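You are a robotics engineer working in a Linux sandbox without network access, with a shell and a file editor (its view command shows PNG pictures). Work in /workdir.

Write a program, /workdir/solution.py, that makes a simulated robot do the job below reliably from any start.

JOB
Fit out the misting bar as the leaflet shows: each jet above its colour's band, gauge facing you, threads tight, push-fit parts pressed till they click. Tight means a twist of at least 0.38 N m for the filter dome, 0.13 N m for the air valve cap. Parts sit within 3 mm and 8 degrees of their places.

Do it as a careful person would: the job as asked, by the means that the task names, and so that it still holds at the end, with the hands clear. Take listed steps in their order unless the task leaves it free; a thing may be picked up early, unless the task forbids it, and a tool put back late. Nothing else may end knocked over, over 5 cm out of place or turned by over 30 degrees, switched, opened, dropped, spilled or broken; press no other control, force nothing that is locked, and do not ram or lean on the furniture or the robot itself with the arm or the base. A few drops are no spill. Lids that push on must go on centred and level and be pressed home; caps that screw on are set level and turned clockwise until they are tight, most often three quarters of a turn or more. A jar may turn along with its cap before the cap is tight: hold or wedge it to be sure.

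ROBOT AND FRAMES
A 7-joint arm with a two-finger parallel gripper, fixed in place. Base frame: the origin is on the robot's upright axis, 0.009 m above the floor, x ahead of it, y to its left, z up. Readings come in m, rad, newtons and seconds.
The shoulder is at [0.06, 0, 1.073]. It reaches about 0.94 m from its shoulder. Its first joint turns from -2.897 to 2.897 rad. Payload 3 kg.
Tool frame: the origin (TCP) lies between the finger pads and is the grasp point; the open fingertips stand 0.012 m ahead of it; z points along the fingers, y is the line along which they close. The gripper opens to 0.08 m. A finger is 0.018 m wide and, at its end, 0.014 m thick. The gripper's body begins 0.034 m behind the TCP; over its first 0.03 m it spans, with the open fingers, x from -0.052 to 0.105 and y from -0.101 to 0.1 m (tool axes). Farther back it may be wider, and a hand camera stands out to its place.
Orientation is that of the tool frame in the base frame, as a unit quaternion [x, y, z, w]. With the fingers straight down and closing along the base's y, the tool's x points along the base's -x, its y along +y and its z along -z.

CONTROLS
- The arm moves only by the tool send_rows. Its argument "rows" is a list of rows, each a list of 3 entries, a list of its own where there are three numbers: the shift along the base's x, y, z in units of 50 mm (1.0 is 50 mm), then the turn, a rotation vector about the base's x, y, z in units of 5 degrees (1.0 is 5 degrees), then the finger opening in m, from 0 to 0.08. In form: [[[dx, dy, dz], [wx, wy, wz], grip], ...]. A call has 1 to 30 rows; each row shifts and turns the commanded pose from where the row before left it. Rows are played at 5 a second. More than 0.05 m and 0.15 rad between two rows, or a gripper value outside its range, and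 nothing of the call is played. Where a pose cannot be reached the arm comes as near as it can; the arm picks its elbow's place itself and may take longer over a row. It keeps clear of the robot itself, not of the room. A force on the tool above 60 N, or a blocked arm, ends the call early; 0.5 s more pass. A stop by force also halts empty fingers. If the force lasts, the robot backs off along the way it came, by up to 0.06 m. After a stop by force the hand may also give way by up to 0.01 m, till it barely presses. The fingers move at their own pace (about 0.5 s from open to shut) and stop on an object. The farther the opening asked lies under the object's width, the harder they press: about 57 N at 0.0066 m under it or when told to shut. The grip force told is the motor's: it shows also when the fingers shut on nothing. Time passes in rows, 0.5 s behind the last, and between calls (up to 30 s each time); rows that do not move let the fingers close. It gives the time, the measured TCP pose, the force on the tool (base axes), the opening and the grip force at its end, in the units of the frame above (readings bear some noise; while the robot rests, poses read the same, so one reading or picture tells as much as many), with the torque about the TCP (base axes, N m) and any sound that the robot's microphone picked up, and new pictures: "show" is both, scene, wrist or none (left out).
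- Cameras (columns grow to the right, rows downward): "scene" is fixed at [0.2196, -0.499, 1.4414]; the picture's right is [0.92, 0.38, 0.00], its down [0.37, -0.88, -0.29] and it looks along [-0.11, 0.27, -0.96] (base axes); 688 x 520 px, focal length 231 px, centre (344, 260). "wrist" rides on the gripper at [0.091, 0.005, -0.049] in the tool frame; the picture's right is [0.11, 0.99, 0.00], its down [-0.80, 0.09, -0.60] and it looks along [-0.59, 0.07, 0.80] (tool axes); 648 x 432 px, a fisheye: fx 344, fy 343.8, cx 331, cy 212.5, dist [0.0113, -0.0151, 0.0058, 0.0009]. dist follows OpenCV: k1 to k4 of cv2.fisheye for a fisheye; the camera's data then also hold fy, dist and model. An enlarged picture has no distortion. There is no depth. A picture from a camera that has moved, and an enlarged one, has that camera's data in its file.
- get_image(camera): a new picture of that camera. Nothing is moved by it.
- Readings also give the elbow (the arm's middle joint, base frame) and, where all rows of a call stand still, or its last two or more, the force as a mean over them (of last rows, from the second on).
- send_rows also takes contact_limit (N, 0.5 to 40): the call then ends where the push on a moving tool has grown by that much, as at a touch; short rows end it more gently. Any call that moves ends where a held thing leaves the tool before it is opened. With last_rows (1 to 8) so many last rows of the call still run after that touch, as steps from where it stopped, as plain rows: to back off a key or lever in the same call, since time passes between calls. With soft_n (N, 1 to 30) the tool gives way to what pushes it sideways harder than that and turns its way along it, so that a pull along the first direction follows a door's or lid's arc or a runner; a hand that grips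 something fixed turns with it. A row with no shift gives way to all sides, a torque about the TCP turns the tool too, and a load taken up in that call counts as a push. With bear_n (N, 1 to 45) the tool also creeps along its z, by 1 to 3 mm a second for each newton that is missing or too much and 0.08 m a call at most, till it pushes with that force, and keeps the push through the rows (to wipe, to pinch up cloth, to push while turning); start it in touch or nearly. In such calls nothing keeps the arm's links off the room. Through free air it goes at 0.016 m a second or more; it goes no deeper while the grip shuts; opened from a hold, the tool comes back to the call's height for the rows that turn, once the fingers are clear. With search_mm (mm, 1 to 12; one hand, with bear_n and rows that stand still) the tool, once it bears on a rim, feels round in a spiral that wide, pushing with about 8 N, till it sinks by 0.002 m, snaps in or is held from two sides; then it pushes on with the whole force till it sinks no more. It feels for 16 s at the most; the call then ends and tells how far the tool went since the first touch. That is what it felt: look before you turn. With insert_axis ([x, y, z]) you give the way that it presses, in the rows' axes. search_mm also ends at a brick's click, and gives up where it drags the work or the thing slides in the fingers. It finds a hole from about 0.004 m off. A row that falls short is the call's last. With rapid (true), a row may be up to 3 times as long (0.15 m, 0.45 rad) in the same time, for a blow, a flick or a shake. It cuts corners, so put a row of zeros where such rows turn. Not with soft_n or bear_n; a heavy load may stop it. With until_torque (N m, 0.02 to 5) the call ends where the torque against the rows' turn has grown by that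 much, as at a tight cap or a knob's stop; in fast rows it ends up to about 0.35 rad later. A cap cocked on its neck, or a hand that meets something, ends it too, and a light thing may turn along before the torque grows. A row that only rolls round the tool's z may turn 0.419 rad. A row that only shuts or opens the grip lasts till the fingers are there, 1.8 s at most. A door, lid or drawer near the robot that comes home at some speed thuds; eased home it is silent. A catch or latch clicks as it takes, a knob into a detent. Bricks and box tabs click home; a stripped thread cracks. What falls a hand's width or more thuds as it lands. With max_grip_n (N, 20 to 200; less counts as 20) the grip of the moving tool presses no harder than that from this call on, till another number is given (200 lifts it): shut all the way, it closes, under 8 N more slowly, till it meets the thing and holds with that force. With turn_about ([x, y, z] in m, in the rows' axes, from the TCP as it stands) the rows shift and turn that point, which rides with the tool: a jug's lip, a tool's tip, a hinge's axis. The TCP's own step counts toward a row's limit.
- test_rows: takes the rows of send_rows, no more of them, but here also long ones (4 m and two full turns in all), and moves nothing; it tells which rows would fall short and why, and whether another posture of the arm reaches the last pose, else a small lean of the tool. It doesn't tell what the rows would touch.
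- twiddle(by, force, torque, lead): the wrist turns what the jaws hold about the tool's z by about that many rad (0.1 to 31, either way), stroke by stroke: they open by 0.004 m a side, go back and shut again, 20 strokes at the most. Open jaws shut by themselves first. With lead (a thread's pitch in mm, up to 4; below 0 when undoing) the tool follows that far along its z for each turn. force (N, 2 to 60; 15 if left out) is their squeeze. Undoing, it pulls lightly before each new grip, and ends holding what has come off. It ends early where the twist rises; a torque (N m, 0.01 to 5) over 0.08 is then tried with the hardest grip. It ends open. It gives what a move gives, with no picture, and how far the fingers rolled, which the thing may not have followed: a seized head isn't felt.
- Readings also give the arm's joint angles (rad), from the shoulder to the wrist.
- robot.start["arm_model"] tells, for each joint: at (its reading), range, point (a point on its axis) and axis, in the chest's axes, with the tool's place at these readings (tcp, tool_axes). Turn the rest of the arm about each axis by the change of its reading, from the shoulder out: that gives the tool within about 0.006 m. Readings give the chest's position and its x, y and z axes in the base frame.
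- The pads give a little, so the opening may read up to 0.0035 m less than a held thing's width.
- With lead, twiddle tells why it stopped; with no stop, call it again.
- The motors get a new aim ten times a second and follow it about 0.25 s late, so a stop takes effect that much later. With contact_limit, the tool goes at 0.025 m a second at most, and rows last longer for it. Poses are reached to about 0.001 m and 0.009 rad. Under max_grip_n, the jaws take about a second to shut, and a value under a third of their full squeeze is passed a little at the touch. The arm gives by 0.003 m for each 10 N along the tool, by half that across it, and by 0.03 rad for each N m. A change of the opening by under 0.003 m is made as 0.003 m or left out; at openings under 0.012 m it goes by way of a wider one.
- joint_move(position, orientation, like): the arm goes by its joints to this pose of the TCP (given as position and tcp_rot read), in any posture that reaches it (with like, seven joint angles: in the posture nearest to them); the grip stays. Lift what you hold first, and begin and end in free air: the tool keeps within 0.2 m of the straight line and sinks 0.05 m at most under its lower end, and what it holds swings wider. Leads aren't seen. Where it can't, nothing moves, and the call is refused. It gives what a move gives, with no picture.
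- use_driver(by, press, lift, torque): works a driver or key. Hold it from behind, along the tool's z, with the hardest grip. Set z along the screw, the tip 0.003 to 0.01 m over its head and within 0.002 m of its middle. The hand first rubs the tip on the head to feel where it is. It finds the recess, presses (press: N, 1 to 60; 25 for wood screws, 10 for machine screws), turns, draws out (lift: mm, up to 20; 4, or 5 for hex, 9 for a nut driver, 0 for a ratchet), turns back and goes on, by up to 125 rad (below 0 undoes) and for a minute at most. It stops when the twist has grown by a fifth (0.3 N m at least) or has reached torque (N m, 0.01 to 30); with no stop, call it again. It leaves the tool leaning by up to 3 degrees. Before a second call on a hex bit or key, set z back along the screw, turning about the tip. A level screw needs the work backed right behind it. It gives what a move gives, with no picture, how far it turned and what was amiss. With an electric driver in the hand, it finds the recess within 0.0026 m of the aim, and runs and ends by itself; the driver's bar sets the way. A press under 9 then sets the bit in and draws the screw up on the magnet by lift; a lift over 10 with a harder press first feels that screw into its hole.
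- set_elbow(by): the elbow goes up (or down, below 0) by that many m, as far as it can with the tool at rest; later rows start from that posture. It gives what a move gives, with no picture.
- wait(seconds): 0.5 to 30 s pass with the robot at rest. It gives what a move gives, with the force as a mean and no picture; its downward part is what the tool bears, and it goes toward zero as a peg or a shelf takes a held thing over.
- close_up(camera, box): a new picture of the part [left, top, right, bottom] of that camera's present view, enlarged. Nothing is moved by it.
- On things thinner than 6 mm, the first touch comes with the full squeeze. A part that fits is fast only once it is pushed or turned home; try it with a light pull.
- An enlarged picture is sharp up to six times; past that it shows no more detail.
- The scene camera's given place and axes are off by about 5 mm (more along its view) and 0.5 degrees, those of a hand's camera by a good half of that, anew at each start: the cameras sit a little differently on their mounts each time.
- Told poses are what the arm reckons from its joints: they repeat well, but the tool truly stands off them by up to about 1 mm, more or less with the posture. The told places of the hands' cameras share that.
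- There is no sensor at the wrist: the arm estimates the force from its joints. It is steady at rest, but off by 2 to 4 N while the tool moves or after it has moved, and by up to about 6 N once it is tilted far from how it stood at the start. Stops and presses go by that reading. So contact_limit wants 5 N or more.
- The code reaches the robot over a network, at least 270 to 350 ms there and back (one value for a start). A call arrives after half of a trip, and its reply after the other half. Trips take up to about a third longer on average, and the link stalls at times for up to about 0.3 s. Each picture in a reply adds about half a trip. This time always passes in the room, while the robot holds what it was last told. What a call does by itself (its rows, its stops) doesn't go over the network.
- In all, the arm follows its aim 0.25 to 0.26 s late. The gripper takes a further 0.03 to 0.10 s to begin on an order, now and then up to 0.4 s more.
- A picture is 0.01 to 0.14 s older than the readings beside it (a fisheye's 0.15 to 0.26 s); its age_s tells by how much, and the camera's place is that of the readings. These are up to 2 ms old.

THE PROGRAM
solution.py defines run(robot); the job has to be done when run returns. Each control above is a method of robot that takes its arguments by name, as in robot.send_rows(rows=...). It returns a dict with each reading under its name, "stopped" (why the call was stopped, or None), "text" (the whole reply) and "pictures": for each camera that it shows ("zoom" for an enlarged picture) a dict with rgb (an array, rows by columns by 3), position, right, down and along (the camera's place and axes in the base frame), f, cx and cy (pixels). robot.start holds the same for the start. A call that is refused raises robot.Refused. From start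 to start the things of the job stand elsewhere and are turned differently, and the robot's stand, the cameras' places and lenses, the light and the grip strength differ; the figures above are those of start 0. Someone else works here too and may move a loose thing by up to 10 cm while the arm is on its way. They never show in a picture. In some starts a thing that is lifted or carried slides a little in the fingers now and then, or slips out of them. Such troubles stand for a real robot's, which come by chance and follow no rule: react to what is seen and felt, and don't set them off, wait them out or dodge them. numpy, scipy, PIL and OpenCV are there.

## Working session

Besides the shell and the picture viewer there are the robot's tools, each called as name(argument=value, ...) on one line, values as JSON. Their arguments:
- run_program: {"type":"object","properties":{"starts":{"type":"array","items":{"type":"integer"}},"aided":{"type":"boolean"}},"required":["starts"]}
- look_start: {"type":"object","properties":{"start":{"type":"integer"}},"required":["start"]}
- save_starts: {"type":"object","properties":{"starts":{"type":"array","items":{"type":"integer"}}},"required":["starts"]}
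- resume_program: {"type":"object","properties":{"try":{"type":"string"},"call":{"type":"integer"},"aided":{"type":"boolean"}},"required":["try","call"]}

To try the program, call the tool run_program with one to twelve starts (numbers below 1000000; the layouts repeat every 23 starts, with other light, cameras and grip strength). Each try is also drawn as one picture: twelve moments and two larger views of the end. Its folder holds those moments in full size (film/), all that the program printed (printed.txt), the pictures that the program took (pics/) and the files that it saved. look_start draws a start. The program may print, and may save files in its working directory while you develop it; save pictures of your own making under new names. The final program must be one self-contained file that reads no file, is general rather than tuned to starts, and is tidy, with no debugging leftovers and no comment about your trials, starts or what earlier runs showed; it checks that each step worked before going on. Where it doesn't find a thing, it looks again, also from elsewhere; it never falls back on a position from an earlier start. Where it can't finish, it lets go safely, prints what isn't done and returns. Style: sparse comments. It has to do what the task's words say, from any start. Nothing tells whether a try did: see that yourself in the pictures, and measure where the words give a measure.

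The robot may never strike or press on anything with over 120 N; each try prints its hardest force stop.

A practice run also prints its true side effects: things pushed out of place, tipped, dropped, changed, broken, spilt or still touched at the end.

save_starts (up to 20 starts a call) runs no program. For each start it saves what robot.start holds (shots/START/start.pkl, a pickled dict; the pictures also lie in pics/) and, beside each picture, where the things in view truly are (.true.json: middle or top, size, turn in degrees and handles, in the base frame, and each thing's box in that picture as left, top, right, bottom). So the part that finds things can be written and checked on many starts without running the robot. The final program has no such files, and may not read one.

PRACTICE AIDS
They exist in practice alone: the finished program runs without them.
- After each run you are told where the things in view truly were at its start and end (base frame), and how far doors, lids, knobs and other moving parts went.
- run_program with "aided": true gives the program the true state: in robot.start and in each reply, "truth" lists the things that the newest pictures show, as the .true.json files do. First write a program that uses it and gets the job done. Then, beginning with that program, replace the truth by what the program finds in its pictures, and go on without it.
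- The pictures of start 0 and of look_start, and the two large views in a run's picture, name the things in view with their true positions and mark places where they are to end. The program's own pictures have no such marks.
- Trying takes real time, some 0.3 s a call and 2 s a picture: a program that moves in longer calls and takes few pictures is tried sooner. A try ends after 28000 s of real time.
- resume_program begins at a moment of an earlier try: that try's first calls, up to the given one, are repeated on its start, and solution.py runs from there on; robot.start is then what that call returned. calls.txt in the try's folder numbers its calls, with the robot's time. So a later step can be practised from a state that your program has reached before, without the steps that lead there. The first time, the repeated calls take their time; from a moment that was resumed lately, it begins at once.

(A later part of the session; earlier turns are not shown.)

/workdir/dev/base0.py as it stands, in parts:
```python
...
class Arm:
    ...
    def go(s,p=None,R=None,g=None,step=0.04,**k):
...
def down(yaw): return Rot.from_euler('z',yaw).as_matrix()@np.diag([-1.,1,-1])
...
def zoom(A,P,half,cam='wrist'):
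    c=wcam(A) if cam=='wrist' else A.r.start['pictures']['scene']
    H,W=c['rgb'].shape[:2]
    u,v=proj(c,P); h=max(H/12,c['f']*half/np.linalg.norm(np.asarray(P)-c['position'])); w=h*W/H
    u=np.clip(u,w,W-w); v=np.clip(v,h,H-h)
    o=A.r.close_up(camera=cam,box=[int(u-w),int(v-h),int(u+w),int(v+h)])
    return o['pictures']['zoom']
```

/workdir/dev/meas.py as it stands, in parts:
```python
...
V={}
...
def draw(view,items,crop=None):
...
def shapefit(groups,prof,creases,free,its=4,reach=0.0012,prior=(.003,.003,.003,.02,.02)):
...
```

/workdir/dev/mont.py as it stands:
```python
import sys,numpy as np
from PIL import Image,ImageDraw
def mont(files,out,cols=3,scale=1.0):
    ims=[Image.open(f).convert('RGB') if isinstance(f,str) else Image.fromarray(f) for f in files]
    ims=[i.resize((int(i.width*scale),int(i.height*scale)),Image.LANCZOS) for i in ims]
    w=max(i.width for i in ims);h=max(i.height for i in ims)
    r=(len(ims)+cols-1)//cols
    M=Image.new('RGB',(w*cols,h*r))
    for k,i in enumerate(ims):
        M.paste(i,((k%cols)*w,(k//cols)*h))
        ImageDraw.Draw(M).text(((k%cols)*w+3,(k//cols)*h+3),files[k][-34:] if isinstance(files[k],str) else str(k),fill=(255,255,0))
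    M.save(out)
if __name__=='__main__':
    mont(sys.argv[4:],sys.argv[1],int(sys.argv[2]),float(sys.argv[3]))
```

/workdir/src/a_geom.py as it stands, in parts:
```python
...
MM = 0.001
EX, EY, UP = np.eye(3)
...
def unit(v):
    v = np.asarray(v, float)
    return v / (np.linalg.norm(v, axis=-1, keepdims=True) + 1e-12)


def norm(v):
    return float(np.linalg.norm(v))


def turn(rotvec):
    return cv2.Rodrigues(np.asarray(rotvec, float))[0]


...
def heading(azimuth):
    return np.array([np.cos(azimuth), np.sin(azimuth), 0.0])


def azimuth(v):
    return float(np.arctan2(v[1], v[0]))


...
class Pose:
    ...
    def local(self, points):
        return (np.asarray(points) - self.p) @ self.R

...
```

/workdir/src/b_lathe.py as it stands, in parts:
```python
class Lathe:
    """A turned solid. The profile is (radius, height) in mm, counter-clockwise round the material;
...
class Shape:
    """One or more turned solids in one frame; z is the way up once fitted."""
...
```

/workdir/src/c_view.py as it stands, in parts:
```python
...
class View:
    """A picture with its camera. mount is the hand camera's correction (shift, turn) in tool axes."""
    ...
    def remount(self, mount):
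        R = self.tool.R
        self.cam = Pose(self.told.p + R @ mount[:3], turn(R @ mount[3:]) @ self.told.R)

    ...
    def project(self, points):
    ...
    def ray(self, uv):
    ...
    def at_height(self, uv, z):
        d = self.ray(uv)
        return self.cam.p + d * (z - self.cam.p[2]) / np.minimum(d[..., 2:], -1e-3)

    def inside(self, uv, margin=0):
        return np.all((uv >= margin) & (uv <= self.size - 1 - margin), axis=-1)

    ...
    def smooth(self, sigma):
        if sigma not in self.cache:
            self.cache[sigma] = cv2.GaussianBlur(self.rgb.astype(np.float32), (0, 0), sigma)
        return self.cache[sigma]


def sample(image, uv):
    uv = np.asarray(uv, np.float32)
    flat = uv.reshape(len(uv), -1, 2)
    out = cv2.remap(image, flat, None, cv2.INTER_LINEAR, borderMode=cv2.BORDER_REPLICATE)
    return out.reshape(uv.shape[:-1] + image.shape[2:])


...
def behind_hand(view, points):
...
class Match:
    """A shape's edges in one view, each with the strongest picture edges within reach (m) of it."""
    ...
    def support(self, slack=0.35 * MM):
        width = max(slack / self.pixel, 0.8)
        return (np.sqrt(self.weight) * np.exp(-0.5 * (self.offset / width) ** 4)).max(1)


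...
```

View /tmp/m.png

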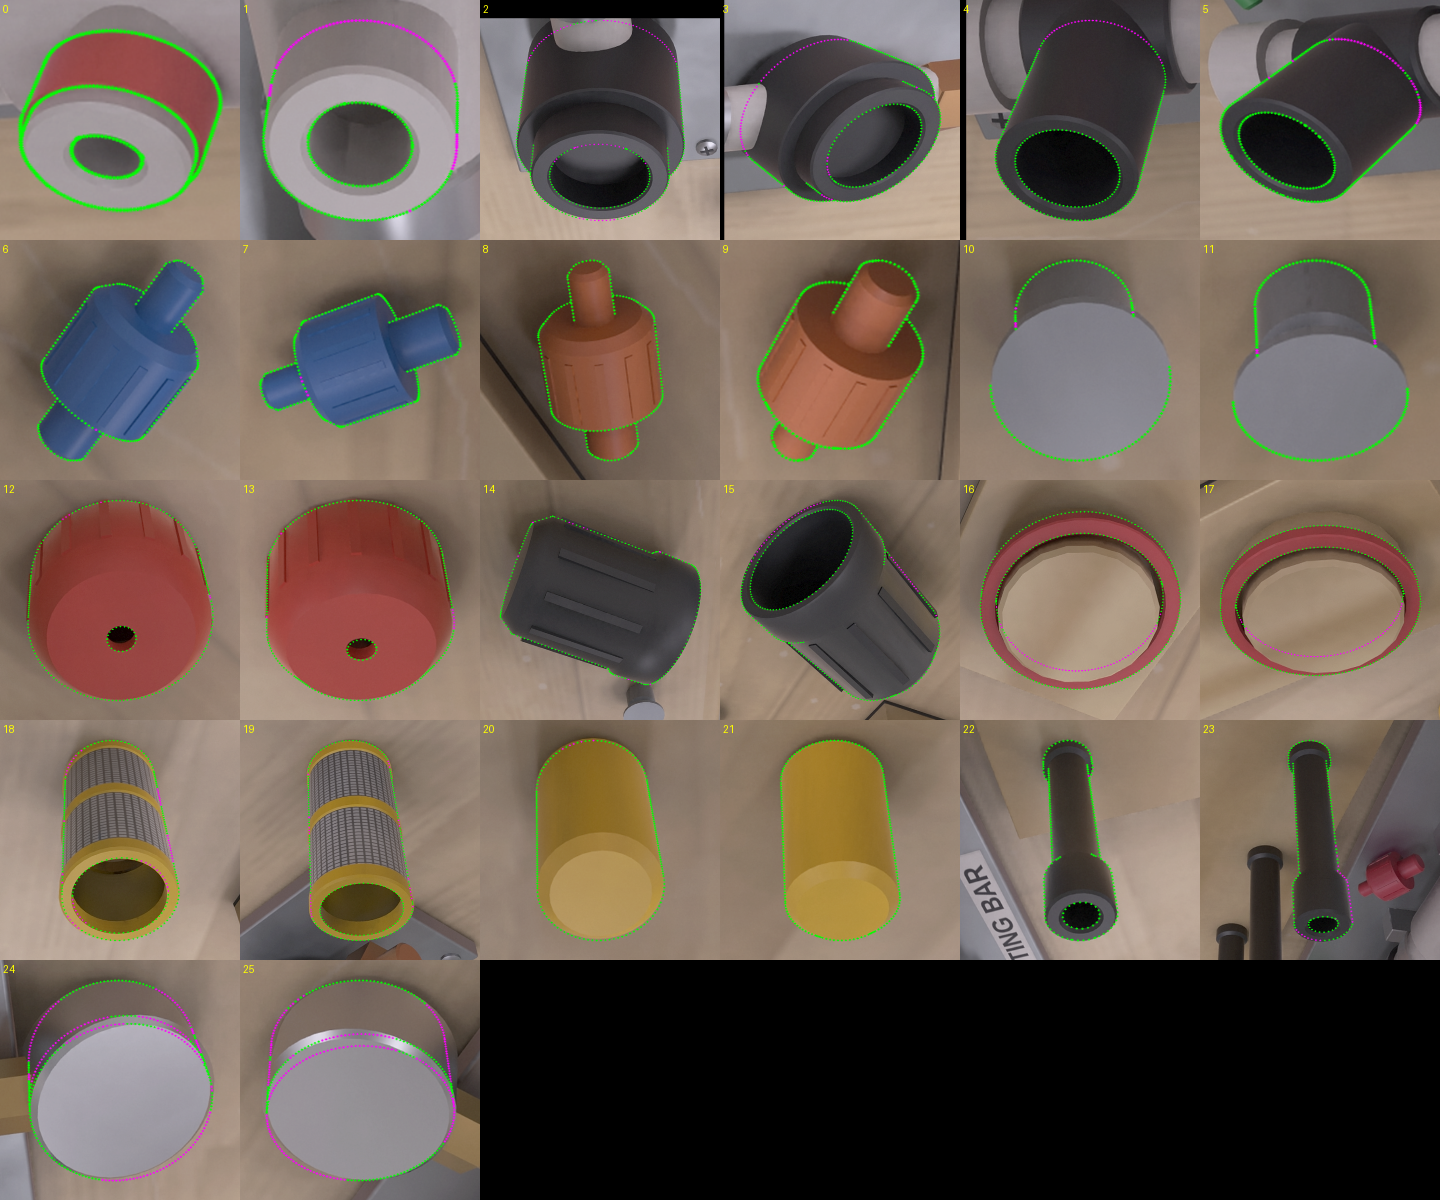

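```bash
cd /workdir
cat > dev/meas3.py <<'E'
from meas import *
import json
from PIL import Image
cal,P=pickle.load(open('dev/cal7.pkl','rb')); cal[2]-=.0055
u=unit((P[4]-P[1])*[1,1,0]); B=Pose([*P[1][:2],.7327],np.array([u,np.cross(UP,u),UP]).T)
def L(n):
    d=json.load(open(f'runs/005_start7/pics/{n:03d}_zoom.json')); d['rgb']=np.array(Image.open(f'runs/005_start7/pics/{n:03d}_zoom.png').convert('RGB'))
    az=np.arctan2(d['position'][1],d['position'][0]-.06)
    return View(d,Pose(R=turn(UP*az)@np.diag([-1.,1,-1])),cal)
k=2064/1717
def pt(n,cell,uv,z,k=k,w=688):
    p=B.local(L(n).at_height(np.array(uv)*k-np.array(cell)*[w,648],.7327+z*MM)); return (p[:2]*1e3).round(1)
print('plate',pt(7,(2,0),(1630,152),8),pt(7,(2,0),(1515,383),8),pt(17,(0,2),(118,1466),8),'screw',pt(7,(2,0),(1595,172),10))
print('brass end',pt(7,(2,0),(1586,303),28),'cap end',pt(17,(0,2),(84,1385),28))
print('label',pt(12,(1,1),(673,602),8),pt(12,(1,1),(673,650),8))
for z in(24,28,32): print('pipe',z,pt(12,(1,1),(800,752),z),pt(12,(1,1),(790,848),z),pt(10,(0,1),(222,654),z-9),pt(10,(0,1),(215,756),z+9),'tee',pt(12,(1,1),(745,734),z),pt(12,(1,1),(735,842),z))
for z in (12,16,20): print('clamp',z,pt(12,(1,1),(975,749),z),pt(12,(1,1),(1010,755),z),pt(10,(0,1),(404,650),z),pt(17,(0,2),(262,1283),z),pt(17,(0,2),(441,1241),z),pt(12,(1,1),(579,680),z))
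print('rack',pt(27,(1,3),(892,1962),16),pt(27,(1,3),(921,1620),16),pt(27,(1,3),(833,1679),16),pt(27,(1,3),(830,1903),16),pt(27,(1,3),(666,1905),16))
k2=1944/1659
print('ringboard',pt(52,(2,2),(1579,1411),16,k2,648),pt(52,(2,2),(1388,1592),16,k2,648),pt(49,(1,2),(1031,1330),16,k2,648),pt(52,(2,2),(1310,1110),16,k2,648))
d=json.load(open('runs/004_start7/pics/009_zoom.json')); d['rgb']=np.zeros((520,688,3)); v=View(d)
print([(B.local(v.at_height(np.array(uv)-[0,520],.7327+z*MM))[:2]*1e3).round(1) for uv,z in(((98,811),16),((580,682),16),((620,917),16),((502,821),16),((226,893),27))])
d=json.load(open('runs/004_start7/pics/008_zoom.json')); d['rgb']=np.zeros((520,688,3)); v=View(d)
print([(B.local(v.at_height(np.array(uv)-[1376,0],.7327+z*MM))[:2]*1e3).round(1) for uv,z in(((2047,496),16),((1957,472),16),((1859,344),16),((1732,394),16))])
# gauge
for v in V['gauge']: v.remount(cal)
g=[[V['gauge']+[L(22)],Pose([.2352,.6517,.736],turn(u*.14))]]
prof=shapefit(g,[(0,0),(22,0),(22,20),(20.5,21.5),(0,21.5)],[2,3],[[(1,0),(2,0)],[(2,1)],[(3,0)],[(3,1),(4,1)]],8,.003,(.003,.003,.003,.05,.05)); print(prof.round(2).tolist(),g[0][1].p,g[0][1].axis)
po=g[0][1]; ims=[draw(v,[(Shape(Lathe(prof,[2,3])),po)],300) for v in g[0][0][:2]]
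for hh in (11,):
  for v in (L(22),V['gauge'][1],V['gauge'][2]):
    X=np.stack(np.meshgrid(np.arange(-25,25,1/6),np.arange(0,50,1/6)),-1)*MM
    yy=unit(np.cross(po.axis,u)); im=sample(v.rgb,v.project(po.p+po.axis*hh*MM+X[...,:1]*u+X[...,1:]*yy)).copy(); im[::30,::3]=255; im[::3,::30]=255; ims.append(im)
mont(ims,'/tmp/m.png',5,1)
E
python3 dev/meas3.py
```

```text
plate [-204.6  -44.4] [-204.8   44. ] [313.6  44.1] screw [-196.   -36.2]
brass end [-206.9   -0.9] cap end [306.   -3.1]
label [ 10.6 -41.9] [ 10.3 -30.5]
pipe 24 [-30.4 -12.6] [-31.7  16.4] [-33.3  -8.5] [-35.   15.4] tee [-13.8 -14.9] [-13.7  17.3]
pipe 28 [-30.3 -13.5] [-31.6  14.9] [-32.2 -13. ] [-33.7   9.7] tee [-14.  -15.7] [-14.   15.8]
pipe 32 [-30.2 -14.4] [-31.4  13.5] [-31.1 -17.5] [-32.5   4. ] tee [-14.2 -16.6] [-14.2  14.3]
clamp 12 [-84.9 -19.4] [-96.3 -19.4] [-86.6 -15.2] [231.2 -19.7] [166.3 -18.7] [ 37.  -19.1]
clamp 16 [-83.8 -20.1] [-95.  -20.1] [-84.2 -19.5] [231.2 -20.6] [167.5 -19.6] [ 35.9 -19.8]
clamp 20 [-82.6 -20.8] [-93.7 -20.8] [-81.9 -23.7] [231.2 -21.4] [168.8 -20.4] [ 34.7 -20.5]
rack [103.6 -58.8] [  98.7 -158.5] [ 123.8 -147.2] [127.1 -83. ] [187.5 -86.3]
ringboard [-297.4 -191.5] [-283.5 -123.4] [-296. -192.] [-209.1 -210.7]
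[array([-288.6, -118.8]), array([-142.9, -148. ]), array([-156.7, -216. ]), array([-179. , -175.7]), array([-256.7, -161. ])]
[array([ 312.9, -170. ]), array([ 289.6, -147.2]), array([293.1, -84.7]), array([234.5, -81.7])]
[[0.0, 0.0], [21.87, 0.0], [21.87, 18.76], [21.48, 19.25], [0.0, 19.25]] [0.2362 0.6534 0.7367] [-0.0938 -0.1167  0.9887]
```

View /tmp/m.png

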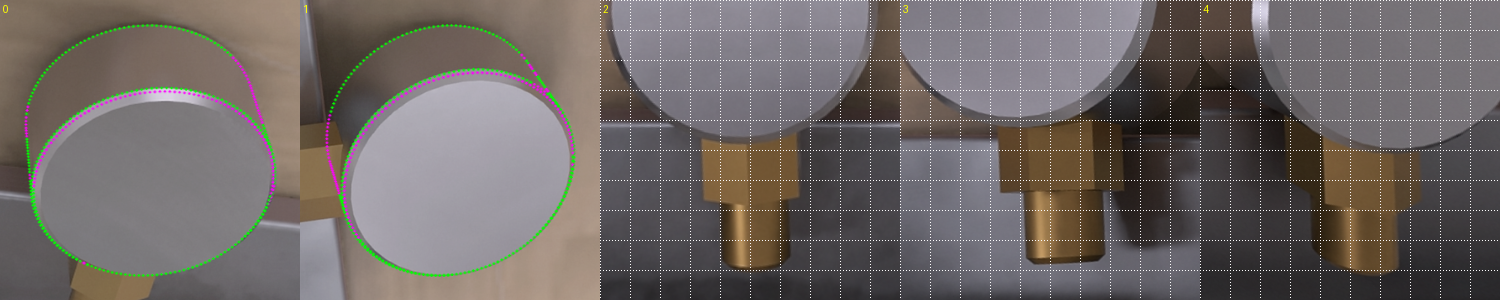

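```bash
cd /workdir
cat > dev/e4.py <<'E'
def run(robot):
    A=Arm(robot); D=[]
    for yaw in (0,90,180,):
        o=A.go([0.36,0.55,1.0],down(np.radians(yaw)))
        D.append((zoom(A,A.p+[0,0,0.06],0.11,'scene'),A.p,A.R))
    A.go([0.36,0.55,1.0],down(np.radians(90)))
    for yaw,t in ((100,-40),(100,40)):
        o=A.go([0.36,0.55,1.02],down(np.radians(yaw))@Rot.from_euler('x',t,degrees=True).as_matrix()); print(o['text'])
        D.append((zoom(A,A.p-A.R[:,2]*0.06,0.11,'scene'),A.p,A.R))
    pickle.dump(D,open('hand.pkl','wb'))
E
cat dev/base0.py dev/e4.py > solution.py
```

```text
(no output)
```

run_program(starts=[7])

```text
start 7: the program ran to its end; ended at 20 s after 11 calls; force stops 0; side effects: none; picture: runs/007_start7/film.png
truly, at the start (base frame, m): seal ring middle [-0.002, 0.678, 0.76], turned -56.0 degrees; valve float middle [0.233, 0.578, 0.751], turned -162.0 degrees; mesh cartridge middle [0.057, 0.758, 0.763], turned 35.0 degrees; filter dome middle [0.206, 0.485, 0.758], turned 119.0 degrees; air valve cap middle [0.514, 0.323, 0.745], turned 36.0 degrees; small pressure gauge middle [0.24, 0.661, 0.748], turned -33.0 degrees; mist riser middle [0.365, 0.556, 0.777], turned 63.0 degrees; mist riser middle [0.414, 0.523, 0.777], turned -44.0 degrees; mist riser middle [0.464, 0.489, 0.777], turned -176.0 degrees; mist riser middle [0.514, 0.456, 0.777], turned 96.0 degrees; blue jet middle [0.4, 0.368, 0.741], turned 83.0 degrees; orange jet middle [0.439, 0.383, 0.741], turned 123.0 degrees; green jet middle [0.542, 0.51, 0.749], turned -102.0 degrees; red jet middle [0.444, 0.569, 0.749], turned 115.0 degrees; mist spreader middle [0.607, 0.425, 0.742], turned 85.0 degrees; mist spreader middle [0.292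, 0.405, 0.742], turned -153.0 degrees
truly, at the end (base frame, m): seal ring middle [-0.002, 0.678, 0.76], turned -56.0 degrees; valve float middle [0.233, 0.578, 0.751], turned -162.0 degrees; mesh cartridge middle [0.057, 0.758, 0.763], turned 35.0 degrees; filter dome middle [0.206, 0.485, 0.758], turned 119.0 degrees; air valve cap middle [0.514, 0.323, 0.745], turned 36.0 degrees; small pressure gauge middle [0.24, 0.661, 0.748], turned -33.0 degrees; mist riser middle [0.365, 0.556, 0.777], turned 63.0 degrees; mist riser middle [0.414, 0.523, 0.777], turned -44.0 degrees; mist riser middle [0.464, 0.489, 0.777], turned -176.0 degrees; mist riser middle [0.514, 0.456, 0.777], turned 96.0 degrees; blue jet middle [0.4, 0.368, 0.741], turned 83.0 degrees; orange jet middle [0.439, 0.383, 0.741], turned 123.0 degrees; green jet middle [0.542, 0.51, 0.749], turned -102.0 degrees; red jet middle [0.444, 0.569, 0.749], turned 115.0 degrees; mist spreader middle [0.607, 0.425, 0.742], turned 85.0 degrees; mist spreader middle [0.292, 0.405, 0.742], turned -153.0 degrees
time: 15.4
position: [0.3595, 0.5497, 1.0197]
tcp_rot: [0.722, -0.602, -0.221, 0.26]
ft_force: [-0.9, 2.2, 0.1]
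torque: [-0.17, 0.2, 0.24]
gripper_width: 0.0799
grip_force: 0.0
joint angles: [0.611, 0.663, 0.435, 1.323, 0.244, 1.684, -0.757]
elbow: [0.248, 0.174, 1.276]
joints allow a turn about the tool's z of: [2.967, -3.491]
chest position: [0.0001, 0.0, 1.0731]
chest axes: [[1.0, 0.0, 0.0], [0.0, 1.0, 0.0], [0.0, 0.0, 1.0]]
time: 18.9
position: [0.3591, 0.5504, 1.0196]
tcp_rot: [0.719, -0.605, 0.218, -0.263]
ft_force: [-0.6, 0.5, 1.6]
torque: [0.01, -0.12, 0.1]
gripper_width: 0.0799
grip_force: 0.2
joint angles: [0.941, 0.178, 0.229, 2.093, -1.026, 0.724, 0.164]
elbow: [0.124, 0.12, 1.37]
joints allow a turn about the tool's z of: [1.92, -3.84]
chest position: [0.0001, 0.0, 1.0731]
chest axes: [[1.0, 0.0, 0.0], [0.0, 1.0, 0.0], [0.0, 0.0, 1.0]]
```

```bash
cd /workdir; python3 dev/mont.py /tmp/m.png 3 0.8 runs/007_start7/pics/*zoom.png
```

```text
(no output)
```

View /tmp/m.png

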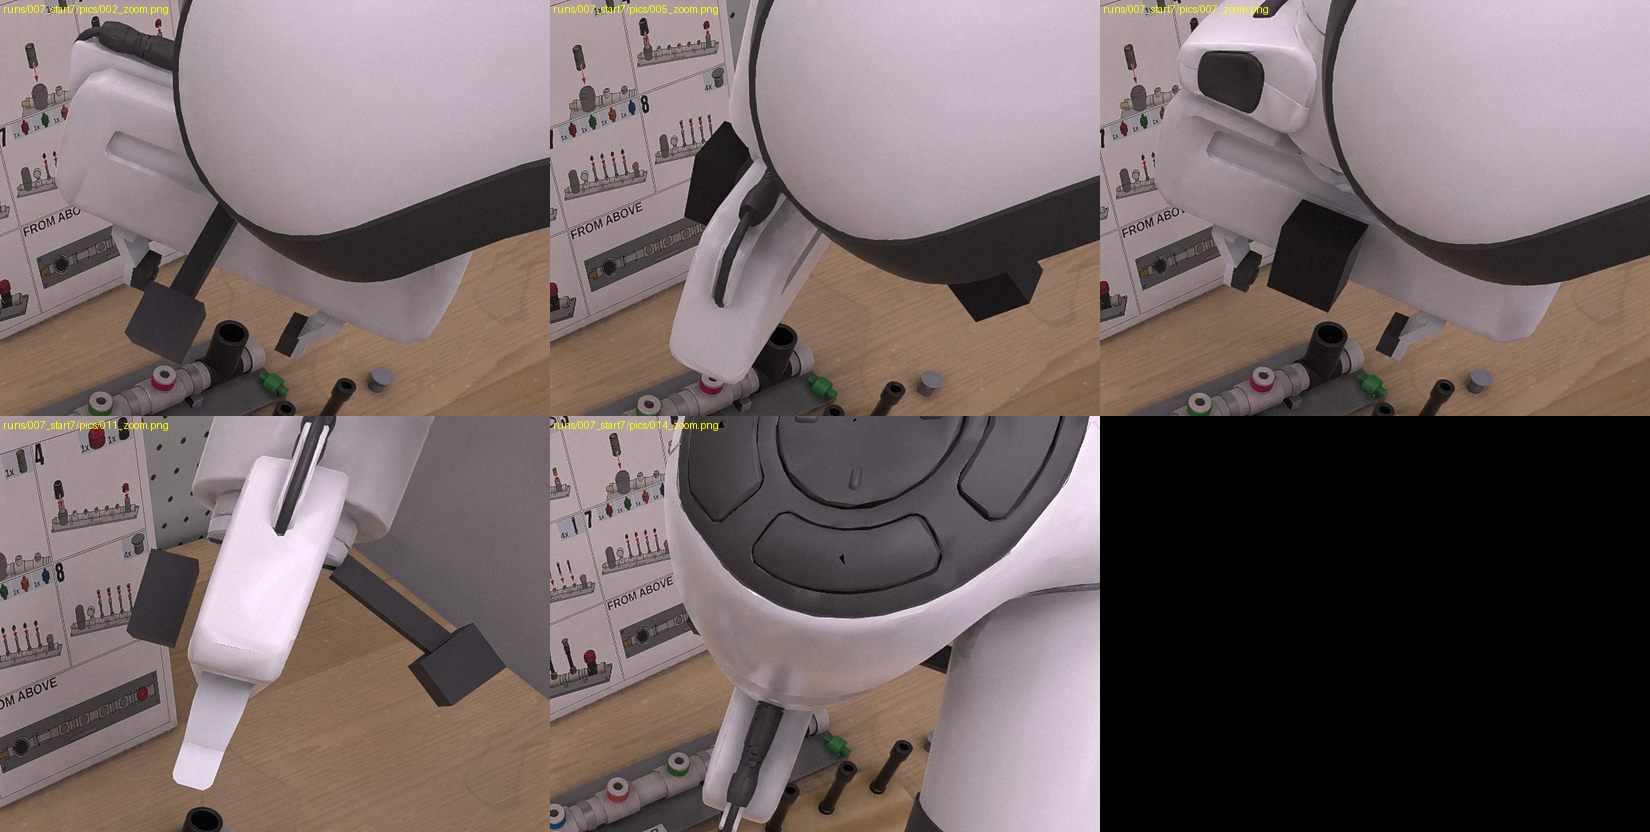

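```bash
cd /workdir; cat > dev/meas4.py <<'E'
from meas import *
H=pickle.load(open('runs/007_start7/hand.pkl','rb'))
def pt(i,uv,ax,val):
    z,p,R=H[i]; v=View(z); T=Pose(p,R); uv=(np.array(uv)-[550*(i%3),416*(i//3)])/.8
    d=v.ray(uv)@R; c=T.local(v.cam.p); return ((c+d*(val*MM-c[ax])/d[ax])*1e3).round(0)
z,p,R=H[3]; print(Pose(p,R).local(View(z).cam.p))
for n,y,pts in (('tip',53,[(173,782),(211,790)]),('box',14,[(127,634),(169,648),(152,548),(198,560)]),('box far',-14,[(127,634),(169,648)]),('cam',14,[(409,663),(446,706),(505,665),(470,623)]),('cam far',-14,[(446,706)]),('body',95,[(190,660),(282,680),(257,460),(348,478)]),('link7',0,[(195,490),(385,538),(335,575),(208,530),(348,555)])):
    print(n,[pt(3,u,1,y) for u in pts])
print('box',[pt(2,u,0,-52) for u in((1268,286),(1328,311),(1352,252),(1290,228))])
print('finger',[pt(2,u,0,-9) for u in((1376,352),(1398,360),(1230,285))])
print('bulge',[[pt(2,u,2,z) for u in((1182,75),(1215,108),(1300,132),(1315,60))] for z in(-130,-150)])
print('cam',[pt(0,u,0,105) for u in((125,335),(185,364),(206,322))])
E
python3 dev/meas4.py
```

```text
[-0.0085  0.4174 -0.0132]
tip [array([-19.,  53.,  16.]), array([-2., 53., 14.])]
box [array([-63.,  14., -39.]), array([-42.,  14., -38.]), array([-63.,  14., -76.]), array([-42.,  14., -76.])]
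box far [array([-66., -14., -41.]), array([-44., -14., -40.])]
cam [array([ 58.,  14., -56.]), array([ 79.,  14., -44.]), array([ 93.,  14., -65.]), array([ 74.,  14., -77.])]
cam far [array([ 85., -14., -46.])]
body [array([-27.,  95., -31.]), array([  7.,  95., -32.]), array([-27.,  95., -96.]), array([  3.,  95., -97.])]
link7 [array([ -54.,    0., -105.]), array([  30.,   -0., -103.]), array([ 16.,   0., -85.]), array([-43.,   0., -91.]), array([ 19.,   0., -93.])]
box [array([-52., -26., -39.]), array([-52.,   4., -40.]), array([-52.,   6., -76.]), array([-52., -23., -76.])]
finger [array([-9., 29., 17.]), array([-9., 42., 16.]), array([ -9., -61.,  15.])]
bulge [[array([ -59.,  -79., -130.]), array([ -71.,  -58., -130.]), array([ -67.,  -25., -130.]), array([ -22.,  -39., -130.])], [array([ -89.,  -63., -150.]), array([ -99.,  -45., -150.]), array([ -96.,  -16., -150.]), array([ -56.,  -29., -150.])]]
cam [array([105.,  24., -56.]), array([105.,  -5., -56.]), array([105.,  -8., -83.])]
```

```bash
cd /workdir
cat > src/d_models.py <<'E'
# ---------------------------------------------------------------- the hand, the bar and the parts

SEEN_BOXES = 7
BENCH_HEIGHT = 0.735
PORT_X, PORT_TOP = np.array([0, 65, 130, 195]), 56
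FIXTURES = {"gauge port": (-65, 58), "head": (-135, 70), "valve": (260, 78)}
PLATE = np.array([[-205, -44, 0], [314, 44, 8]])
COLOURS = ("blue", "orange", "green", "red")
ALONG_X = turn(EY * np.pi / 2)
ALONG_Y = turn(-EX * np.pi / 2)

PROFILES = {
    "port": [([(0, -11), (10.8, -11), (10.8, -3), (10, -3), (10, -1), (9, 0), (5, 0), (4.15, -0.9), (4.15, -10),
               (0, -10)], [3, 7])],
    "gauge port": [([(0, -12), (11, -12), (11, -1), (10, 0), (6.8, 0), (5.93, -0.9), (5.93, -11), (0, -11)], [5])],
    "head": [([(0, -62), (27, -62), (27, -13), (26, -12), (21.5, -12), (21.5, -1.5), (20, 0), (17, 0), (15.5, -1.5),
               (15.5, -10), (0, -10)], [2, 5, 8])],
    "valve": [([(0, -35), (15, -35), (15, -1), (14, 0), (12, 0), (10.9, -1), (10.9, -30), (0, -30)], [5])],
    "float": [([(0, 0), (8, 0), (10, 2), (10, 34), (8, 36), (0, 36)], [])],
    "ring": [([(22.4, 0), (26.4, 0), (26.4, 3.5), (22.4, 3.5)], [])],
    "cartridge": [([(11.5, 0), (14, 0), (15, 1), (15, 5), (14.3, 5), (14.3, 28), (15, 28), (15, 32), (14.3, 32),
                    (14.3, 55), (15, 55), (15, 59), (14, 60), (11.5, 60)], [0, 4, 5, 8, 9, 13])],
    "cap": [([(15.5, 0), (19, 0), (19, 18.7), (15, 24.6), (2.9, 24.6), (2.9, 21.5), (13, 21.5), (15.5, 17)], [0, 4])],
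    "dome": [([(22, 0), (26, 0), (26, 13.3), (24.3, 15.5), (23.4, 57), (18.5, 64.3), (0, 64.3), (0, 61), (17, 61),
               (22, 13)], [0])],
    "gauge": [([(0, 0), (4.8, 0), (5.75, 1), (5.75, 12), (8.5, 12), (8.5, 24), (0, 24)], []),
              ([(0, -10), (22, -10), (22, 8.5), (20.5, 10), (0, 10)], [1, 2, 3], Pose(UP * 44 * MM, ALONG_Y))],
    "riser": [([(0, 0), (3.2, 0), (4, 0.8), (4, 11), (7.5, 11), (7.5, 14), (6, 15), (6, 63), (8, 66), (8, 78), (7, 79),
                (4.9, 79), (4.1, 78.2), (4.1, 69), (0, 69)], [12])],
    "jet": [([(0, 0), (3.2, 0), (4, 0.8), (4, 9), (8.6, 9), (8.6, 21.2), (7.1, 23), (3, 23), (3, 30), (2.2, 31),
              (0, 31)], [])],
    "spreader": [([(3.1, 0), (7.3, 0), (7.3, 14), (10.5, 16), (10.5, 17.8), (0, 17.8), (0, 9), (3.1, 9)], [0, 4])],
}


def make_shapes(scale):
    return {name: Shape(*[Lathe(*spec, scale=scale) for spec in specs]) for name, specs in PROFILES.items()}


def hand_boxes(opening):
    """The hand as boxes (low corner, high corner) in tool axes; the fingertips come first."""
    w = opening / 2 / MM
    boxes = []
    for x, y0, y1, z0, z1 in ((9, 0, 13.5, -5, 12), (9.5, 5, 20, -15, -5), (10.5, 8, 26, -34, -15)):
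        boxes += [((-x, w + y0, z0), (x, w + y1, z1)), ((-x, -w - y1, z0), (x, -w - y0, z1))]
    boxes += [((-19, -101, -55), (19, 101, -35)), ((-26, -104, -104), (26, 104, -55)),
              ((-53, -16, -81), (0, 16, -42)), ((66, -20, -84), (96, 20, -44)), ((96, -20, -84), (108, 20, -55)),
              ((25, -10, -100), (70, 10, -62)), ((-46, -46, -260), (46, 46, -88)),
              ((-85, -75, -175), (0, 0, -120)), ((-70, -70, -270), (70, 70, -160))]
    return np.array(boxes) * MM


E
cat > src/e_bar.py <<'E'
def plan_view(view, frame, low, high, cell):
    """The picture as laid flat on the x-y plane of frame, and where it covers that plane."""
    x, y = np.meshgrid(np.arange(low[0], high[0], cell), np.arange(low[1], high[1], cell))
    points = frame(np.stack([x, y, 0 * x], -1))
    uv = view.project(points)
    seen = view.inside(uv, 1) & (unit(points - view.cam.p) @ view.cam.axis > 0.45)
    seen[seen] = ~behind_hand(view, points[seen])
    coarse = cell > 2.5 * (view.cam.p[2] - frame.p[2]) / view.f[0]
    return sample(view.smooth(1.5 if coarse else 0.8), uv), seen


def spot_bar(view):
    """The best match for the bar (a pale pipe with two black fittings on a grey plate): score and pose."""
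    cell, half = 5 * MM, 1.2
    rgb, seen = plan_view(view, Pose(UP * (BENCH_HEIGHT + 0.035)), (-half, -half), (half, half), cell)
    light = np.log(rgb.mean(2) + 10)
    warm = np.log((rgb[..., 0] + 10) / (rgb[..., 2] + 10))
    n = len(light)
    x, y = np.meshgrid(*[np.arange(-60, 61) * cell] * 2)
    px, py = np.meshgrid(*[np.arange(n) * cell - half] * 2)
    best = (-1.0, None)
    for yaw in np.radians(np.arange(0, 360, 3)):
        along, away = heading(yaw), heading(yaw + np.pi / 2)
        valid = seen & (px * away[0] + py * away[1] > 0.35) & (np.hypot(px, py) < 1.0)
        if not valid.any():
            continue
        left, top, width, height = cv2.boundingRect(valid.astype(np.uint8))
        crop = np.s_[max(top - 60, 0):top + height + 60, max(left - 60, 0):left + width + 60]
        for scale in (0.95, 1.03):
            u, v = (x * along[0] + y * along[1]) / scale / MM + 60, (x * away[0] + y * away[1]) / scale / MM
            span = (u > -100) & (u < 235)

            def mean(image, mask):
                return cv2.filter2D(image[crop], -1, (mask / mask.sum()).astype(np.float32))

            pipes = [mean(light, (abs(v) < 9) & (u > a) & (u < a + 110)) for a in (-100, 12, 125)]
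            sides = [mean(light, span & (abs(v - a) < 8)) for a in (-27, 27)]
            head, valve = mean(light, np.hypot(u + 135, v) < 23), mean(light, np.hypot(u - 260, v) < 13)
            pipe, side = np.minimum.reduce(pipes), sum(sides) / 2
            wood = mean(warm, span & (abs(v + 85) < 20)) - mean(warm, span & (abs(v) < 25))
            score = (np.clip(pipe - side + 0.1, 0, 0.6) * np.clip(pipe - head, 0, 1.5) * np.clip(pipe - valve, 0, 1.5)
                     * np.clip(side - head, 0, 0.4) * np.clip(wood, 0, 0.25) * valid[crop] * 10)
            _, top_score, _, (i, j) = cv2.minMaxLoc(score)
            if top_score > best[0]:
                middle = np.array([px[crop][j, i], py[crop][j, i], BENCH_HEIGHT])
                best = (top_score, Pose(middle - along * 60 * MM * scale, turn(UP * yaw)))
    return best


E
cat > dev/lib.py <<'E'
import pickle,sys,glob,json,time
exec(''.join(open(f).read() for f in sorted(glob.glob('/workdir/src/*.py'))))
from mont import mont
np.set_printoptions(precision=4,suppress=True,linewidth=200)
def draw(view,items,crop=None,others=()):
    im=np.clip(255*(view.rgb/255.)**0.8,0,255).astype(np.uint8).copy(); U=[]
    for sh,po in items:
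        m=Match(view,sh,po,0.001,others)
        if not m.count: continue
        for (u,v),s in zip(m.uv,m.support()): cv2.circle(im,(int(u*16),int(v*16)),16,(0,255,0) if s>.5 else (255,0,255),-1,cv2.LINE_AA,4)
        U.append(m.uv)
    if crop and U:
        U=np.concatenate(U); c=(U.min(0)+U.max(0))/2; h=(U.max(0)-U.min(0)).max()/2*1.4+3
        im=cv2.warpAffine(im,np.array([[1,0,h-c[0]],[0,1,h-c[1]]])*crop/2/h,(crop,crop),flags=cv2.INTER_AREA)
    elif crop: im=cv2.resize(im,(crop,crop))
    return im
def truth(s):
    th={}
    for k in range(s%23,32,23):
      for c in ('scene','wrist'):
        for t in json.load(open(f'/workdir/shots/{k}/pics/000_{c}.true.json'))['things']:
            if not any(n==t['name'] and (norm(np.array(c)-t['centre'])<.01 or 'mist' not in n) for n,c in th): th[(t['name'],tuple(t['centre']))]=t
    return list(th.values())
E
cat > dev/t1.py <<'E'
from lib import *
for s in range(0,32):
    d=pickle.load(open(f'shots/{s}/start.pkl','rb')); out=[]; t=time.time()
    for c in('scene','wrist'):
        v=View(d['pictures'][c],Pose(d['position'],Rotation.from_quat(d['tcp_rot']).as_matrix()) if c=='wrist' else None)
        sc,po=spot_bar(v); out.append(f'{sc:.2f} {po.p[:2].round(3)} {np.degrees(azimuth(po.R[:,0])):.0f} head {norm(po([-.135,0,0])[:2]-[.06,0]):.2f} valve {norm(po([.26,0,0])[:2]-[.06,0]):.2f}')
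    print(s,' | '.join(out),round(time.time()-t,1))
E
python3 dev/t1.py
```

```text
0 0.61 [ 0.646 -0.429] -132 head 0.75 valve 0.75 | 0.42 [ 0.639 -0.417] -129 head 0.73 valve 0.75 13.2
1 0.47 [0.554 0.458] -57 head 0.71 valve 0.68 | 0.60 [0.534 0.438] -57 head 0.68 valve 0.65 11.4
2 0.45 [0.343 0.572] 3 head 0.58 valve 0.80 | 0.87 [0.349 0.574] 6 head 0.58 valve 0.81 12.9
3 0.38 [0.45  0.631] -36 head 0.76 valve 0.77 | 0.58 [0.453 0.589] -33 head 0.72 valve 0.76 13.0
4 0.39 [0.642 0.329] -60 head 0.68 valve 0.72 | 0.79 [0.634 0.333] -57 head 0.67 valve 0.72 11.2
5 0.34 [0.546 0.292] -57 head 0.58 valve 0.63 | 0.46 [0.524 0.295] -54 head 0.56 valve 0.62 13.5
6 0.58 [0.411 0.561] -54 head 0.72 valve 0.61 | 0.72 [0.401 0.561] -54 head 0.72 valve 0.61 13.7
7 0.45 [0.296 0.694] -30 head 0.77 valve 0.73 | 0.68 [0.307 0.655] -21 head 0.71 valve 0.75 8.2
8 0.08 [0.435 0.641] -36 head 0.77 valve 0.76 | 0.23 [0.427 0.619] -39 head 0.75 valve 0.73 9.0
9 0.22 [0.461 0.559] -45 head 0.72 valve 0.69 | 0.33 [0.464 0.566] -48 head 0.74 valve 0.69 12.4
10 0.56 [0.57  0.495] -75 head 0.79 valve 0.63 | 0.75 [0.573 0.496] -78 head 0.79 valve 0.62 9.9
11 0.60 [0.651 0.421] -54 head 0.74 valve 0.77 | 0.39 [0.646 0.423] -51 head 0.73 valve 0.78 11.1
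12 0.36 [0.37  0.595] -45 head 0.72 valve 0.64 | 0.13 [0.313 0.445] 0 head 0.46 valve 0.68 13.2
13 0.37 [0.569 0.475] -54 head 0.73 valve 0.71 | 0.26 [0.569 0.509] -60 head 0.77 valve 0.70 14.5
14 0.56 [0.601 0.396] -54 head 0.68 valve 0.72 | 0.57 [0.609 0.403] -57 head 0.70 valve 0.71 10.6
15 0.29 [0.464 0.606] -48 head 0.77 valve 0.71 | 0.02 [0.489 0.603] -57 head 0.80 valve 0.69 13.3
16 0.16 [0.356 0.563] -51 head 0.70 valve 0.58 | 0.47 [0.334 0.551] -48 head 0.68 valve 0.57 13.7
17 0.36 [0.536 0.518] -51 head 0.74 valve 0.71 | 0.58 [0.169 0.631] -6 head 0.65 valve 0.71 10.4
18 0.26 [0.45 0.57] -45 head 0.73 valve 0.69 | 0.92 [0.448 0.558] -42 head 0.71 valve 0.70 13.8
19 0.58 [0.519 0.569] -51 head 0.77 valve 0.72 | 0.46 [0.509 0.569] -51 head 0.77 valve 0.71 10.7
20 0.03 [0.433 0.419] 6 head 0.47 valve 0.77 | 0.12 [0.509 0.569] -51 head 0.77 valve 0.71 9.9
21 0.25 [0.512 0.592] -48 head 0.78 valve 0.74 | 0.41 [0.502 0.587] -48 head 0.77 valve 0.73 10.1
22 0.20 [0.509 0.546] -42 head 0.73 valve 0.74 | 0.30 [0.529 0.531] -42 head 0.72 valve 0.75 10.4
23 0.72 [ 0.641 -0.434] -132 head 0.75 valve 0.75 | 0.44 [ 0.624 -0.412] -129 head 0.72 valve 0.73 10.9
24 0.48 [0.544 0.453] -57 head 0.70 valve 0.67 | 0.62 [0.544 0.443] -57 head 0.69 valve 0.66 10.4
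25 0.36 [0.354 0.584] 6 head 0.59 valve 0.82 | 0.69 [0.343 0.582] 3 head 0.59 valve 0.81 10.8
26 0.26 [0.455 0.586] -36 head 0.72 valve 0.74 | 0.91 [0.448 0.604] -33 head 0.73 valve 0.76 12.9
27 0.51 [0.632 0.344] -60 head 0.68 valve 0.71 | 0.84 [0.639 0.338] -57 head 0.68 valve 0.73 10.2
28 0.35 [0.534 0.295] -54 head 0.56 valve 0.63 | 0.20 [0.514 0.305] -54 head 0.56 valve 0.61 12.1
29 0.43 [0.411 0.561] -54 head 0.72 valve 0.61 | 0.15 [0.311 0.469] -18 head 0.53 valve 0.63 10.2
30 0.67 [0.296 0.691] -30 head 0.77 valve 0.73 | 0.06 [0.286 0.681] -30 head 0.76 valve 0.71 11.2
31 0.39 [0.422 0.619] -39 head 0.75 valve 0.72 | 0.31 [0.432 0.619] -39 head 0.75 valve 0.73 13.3
```

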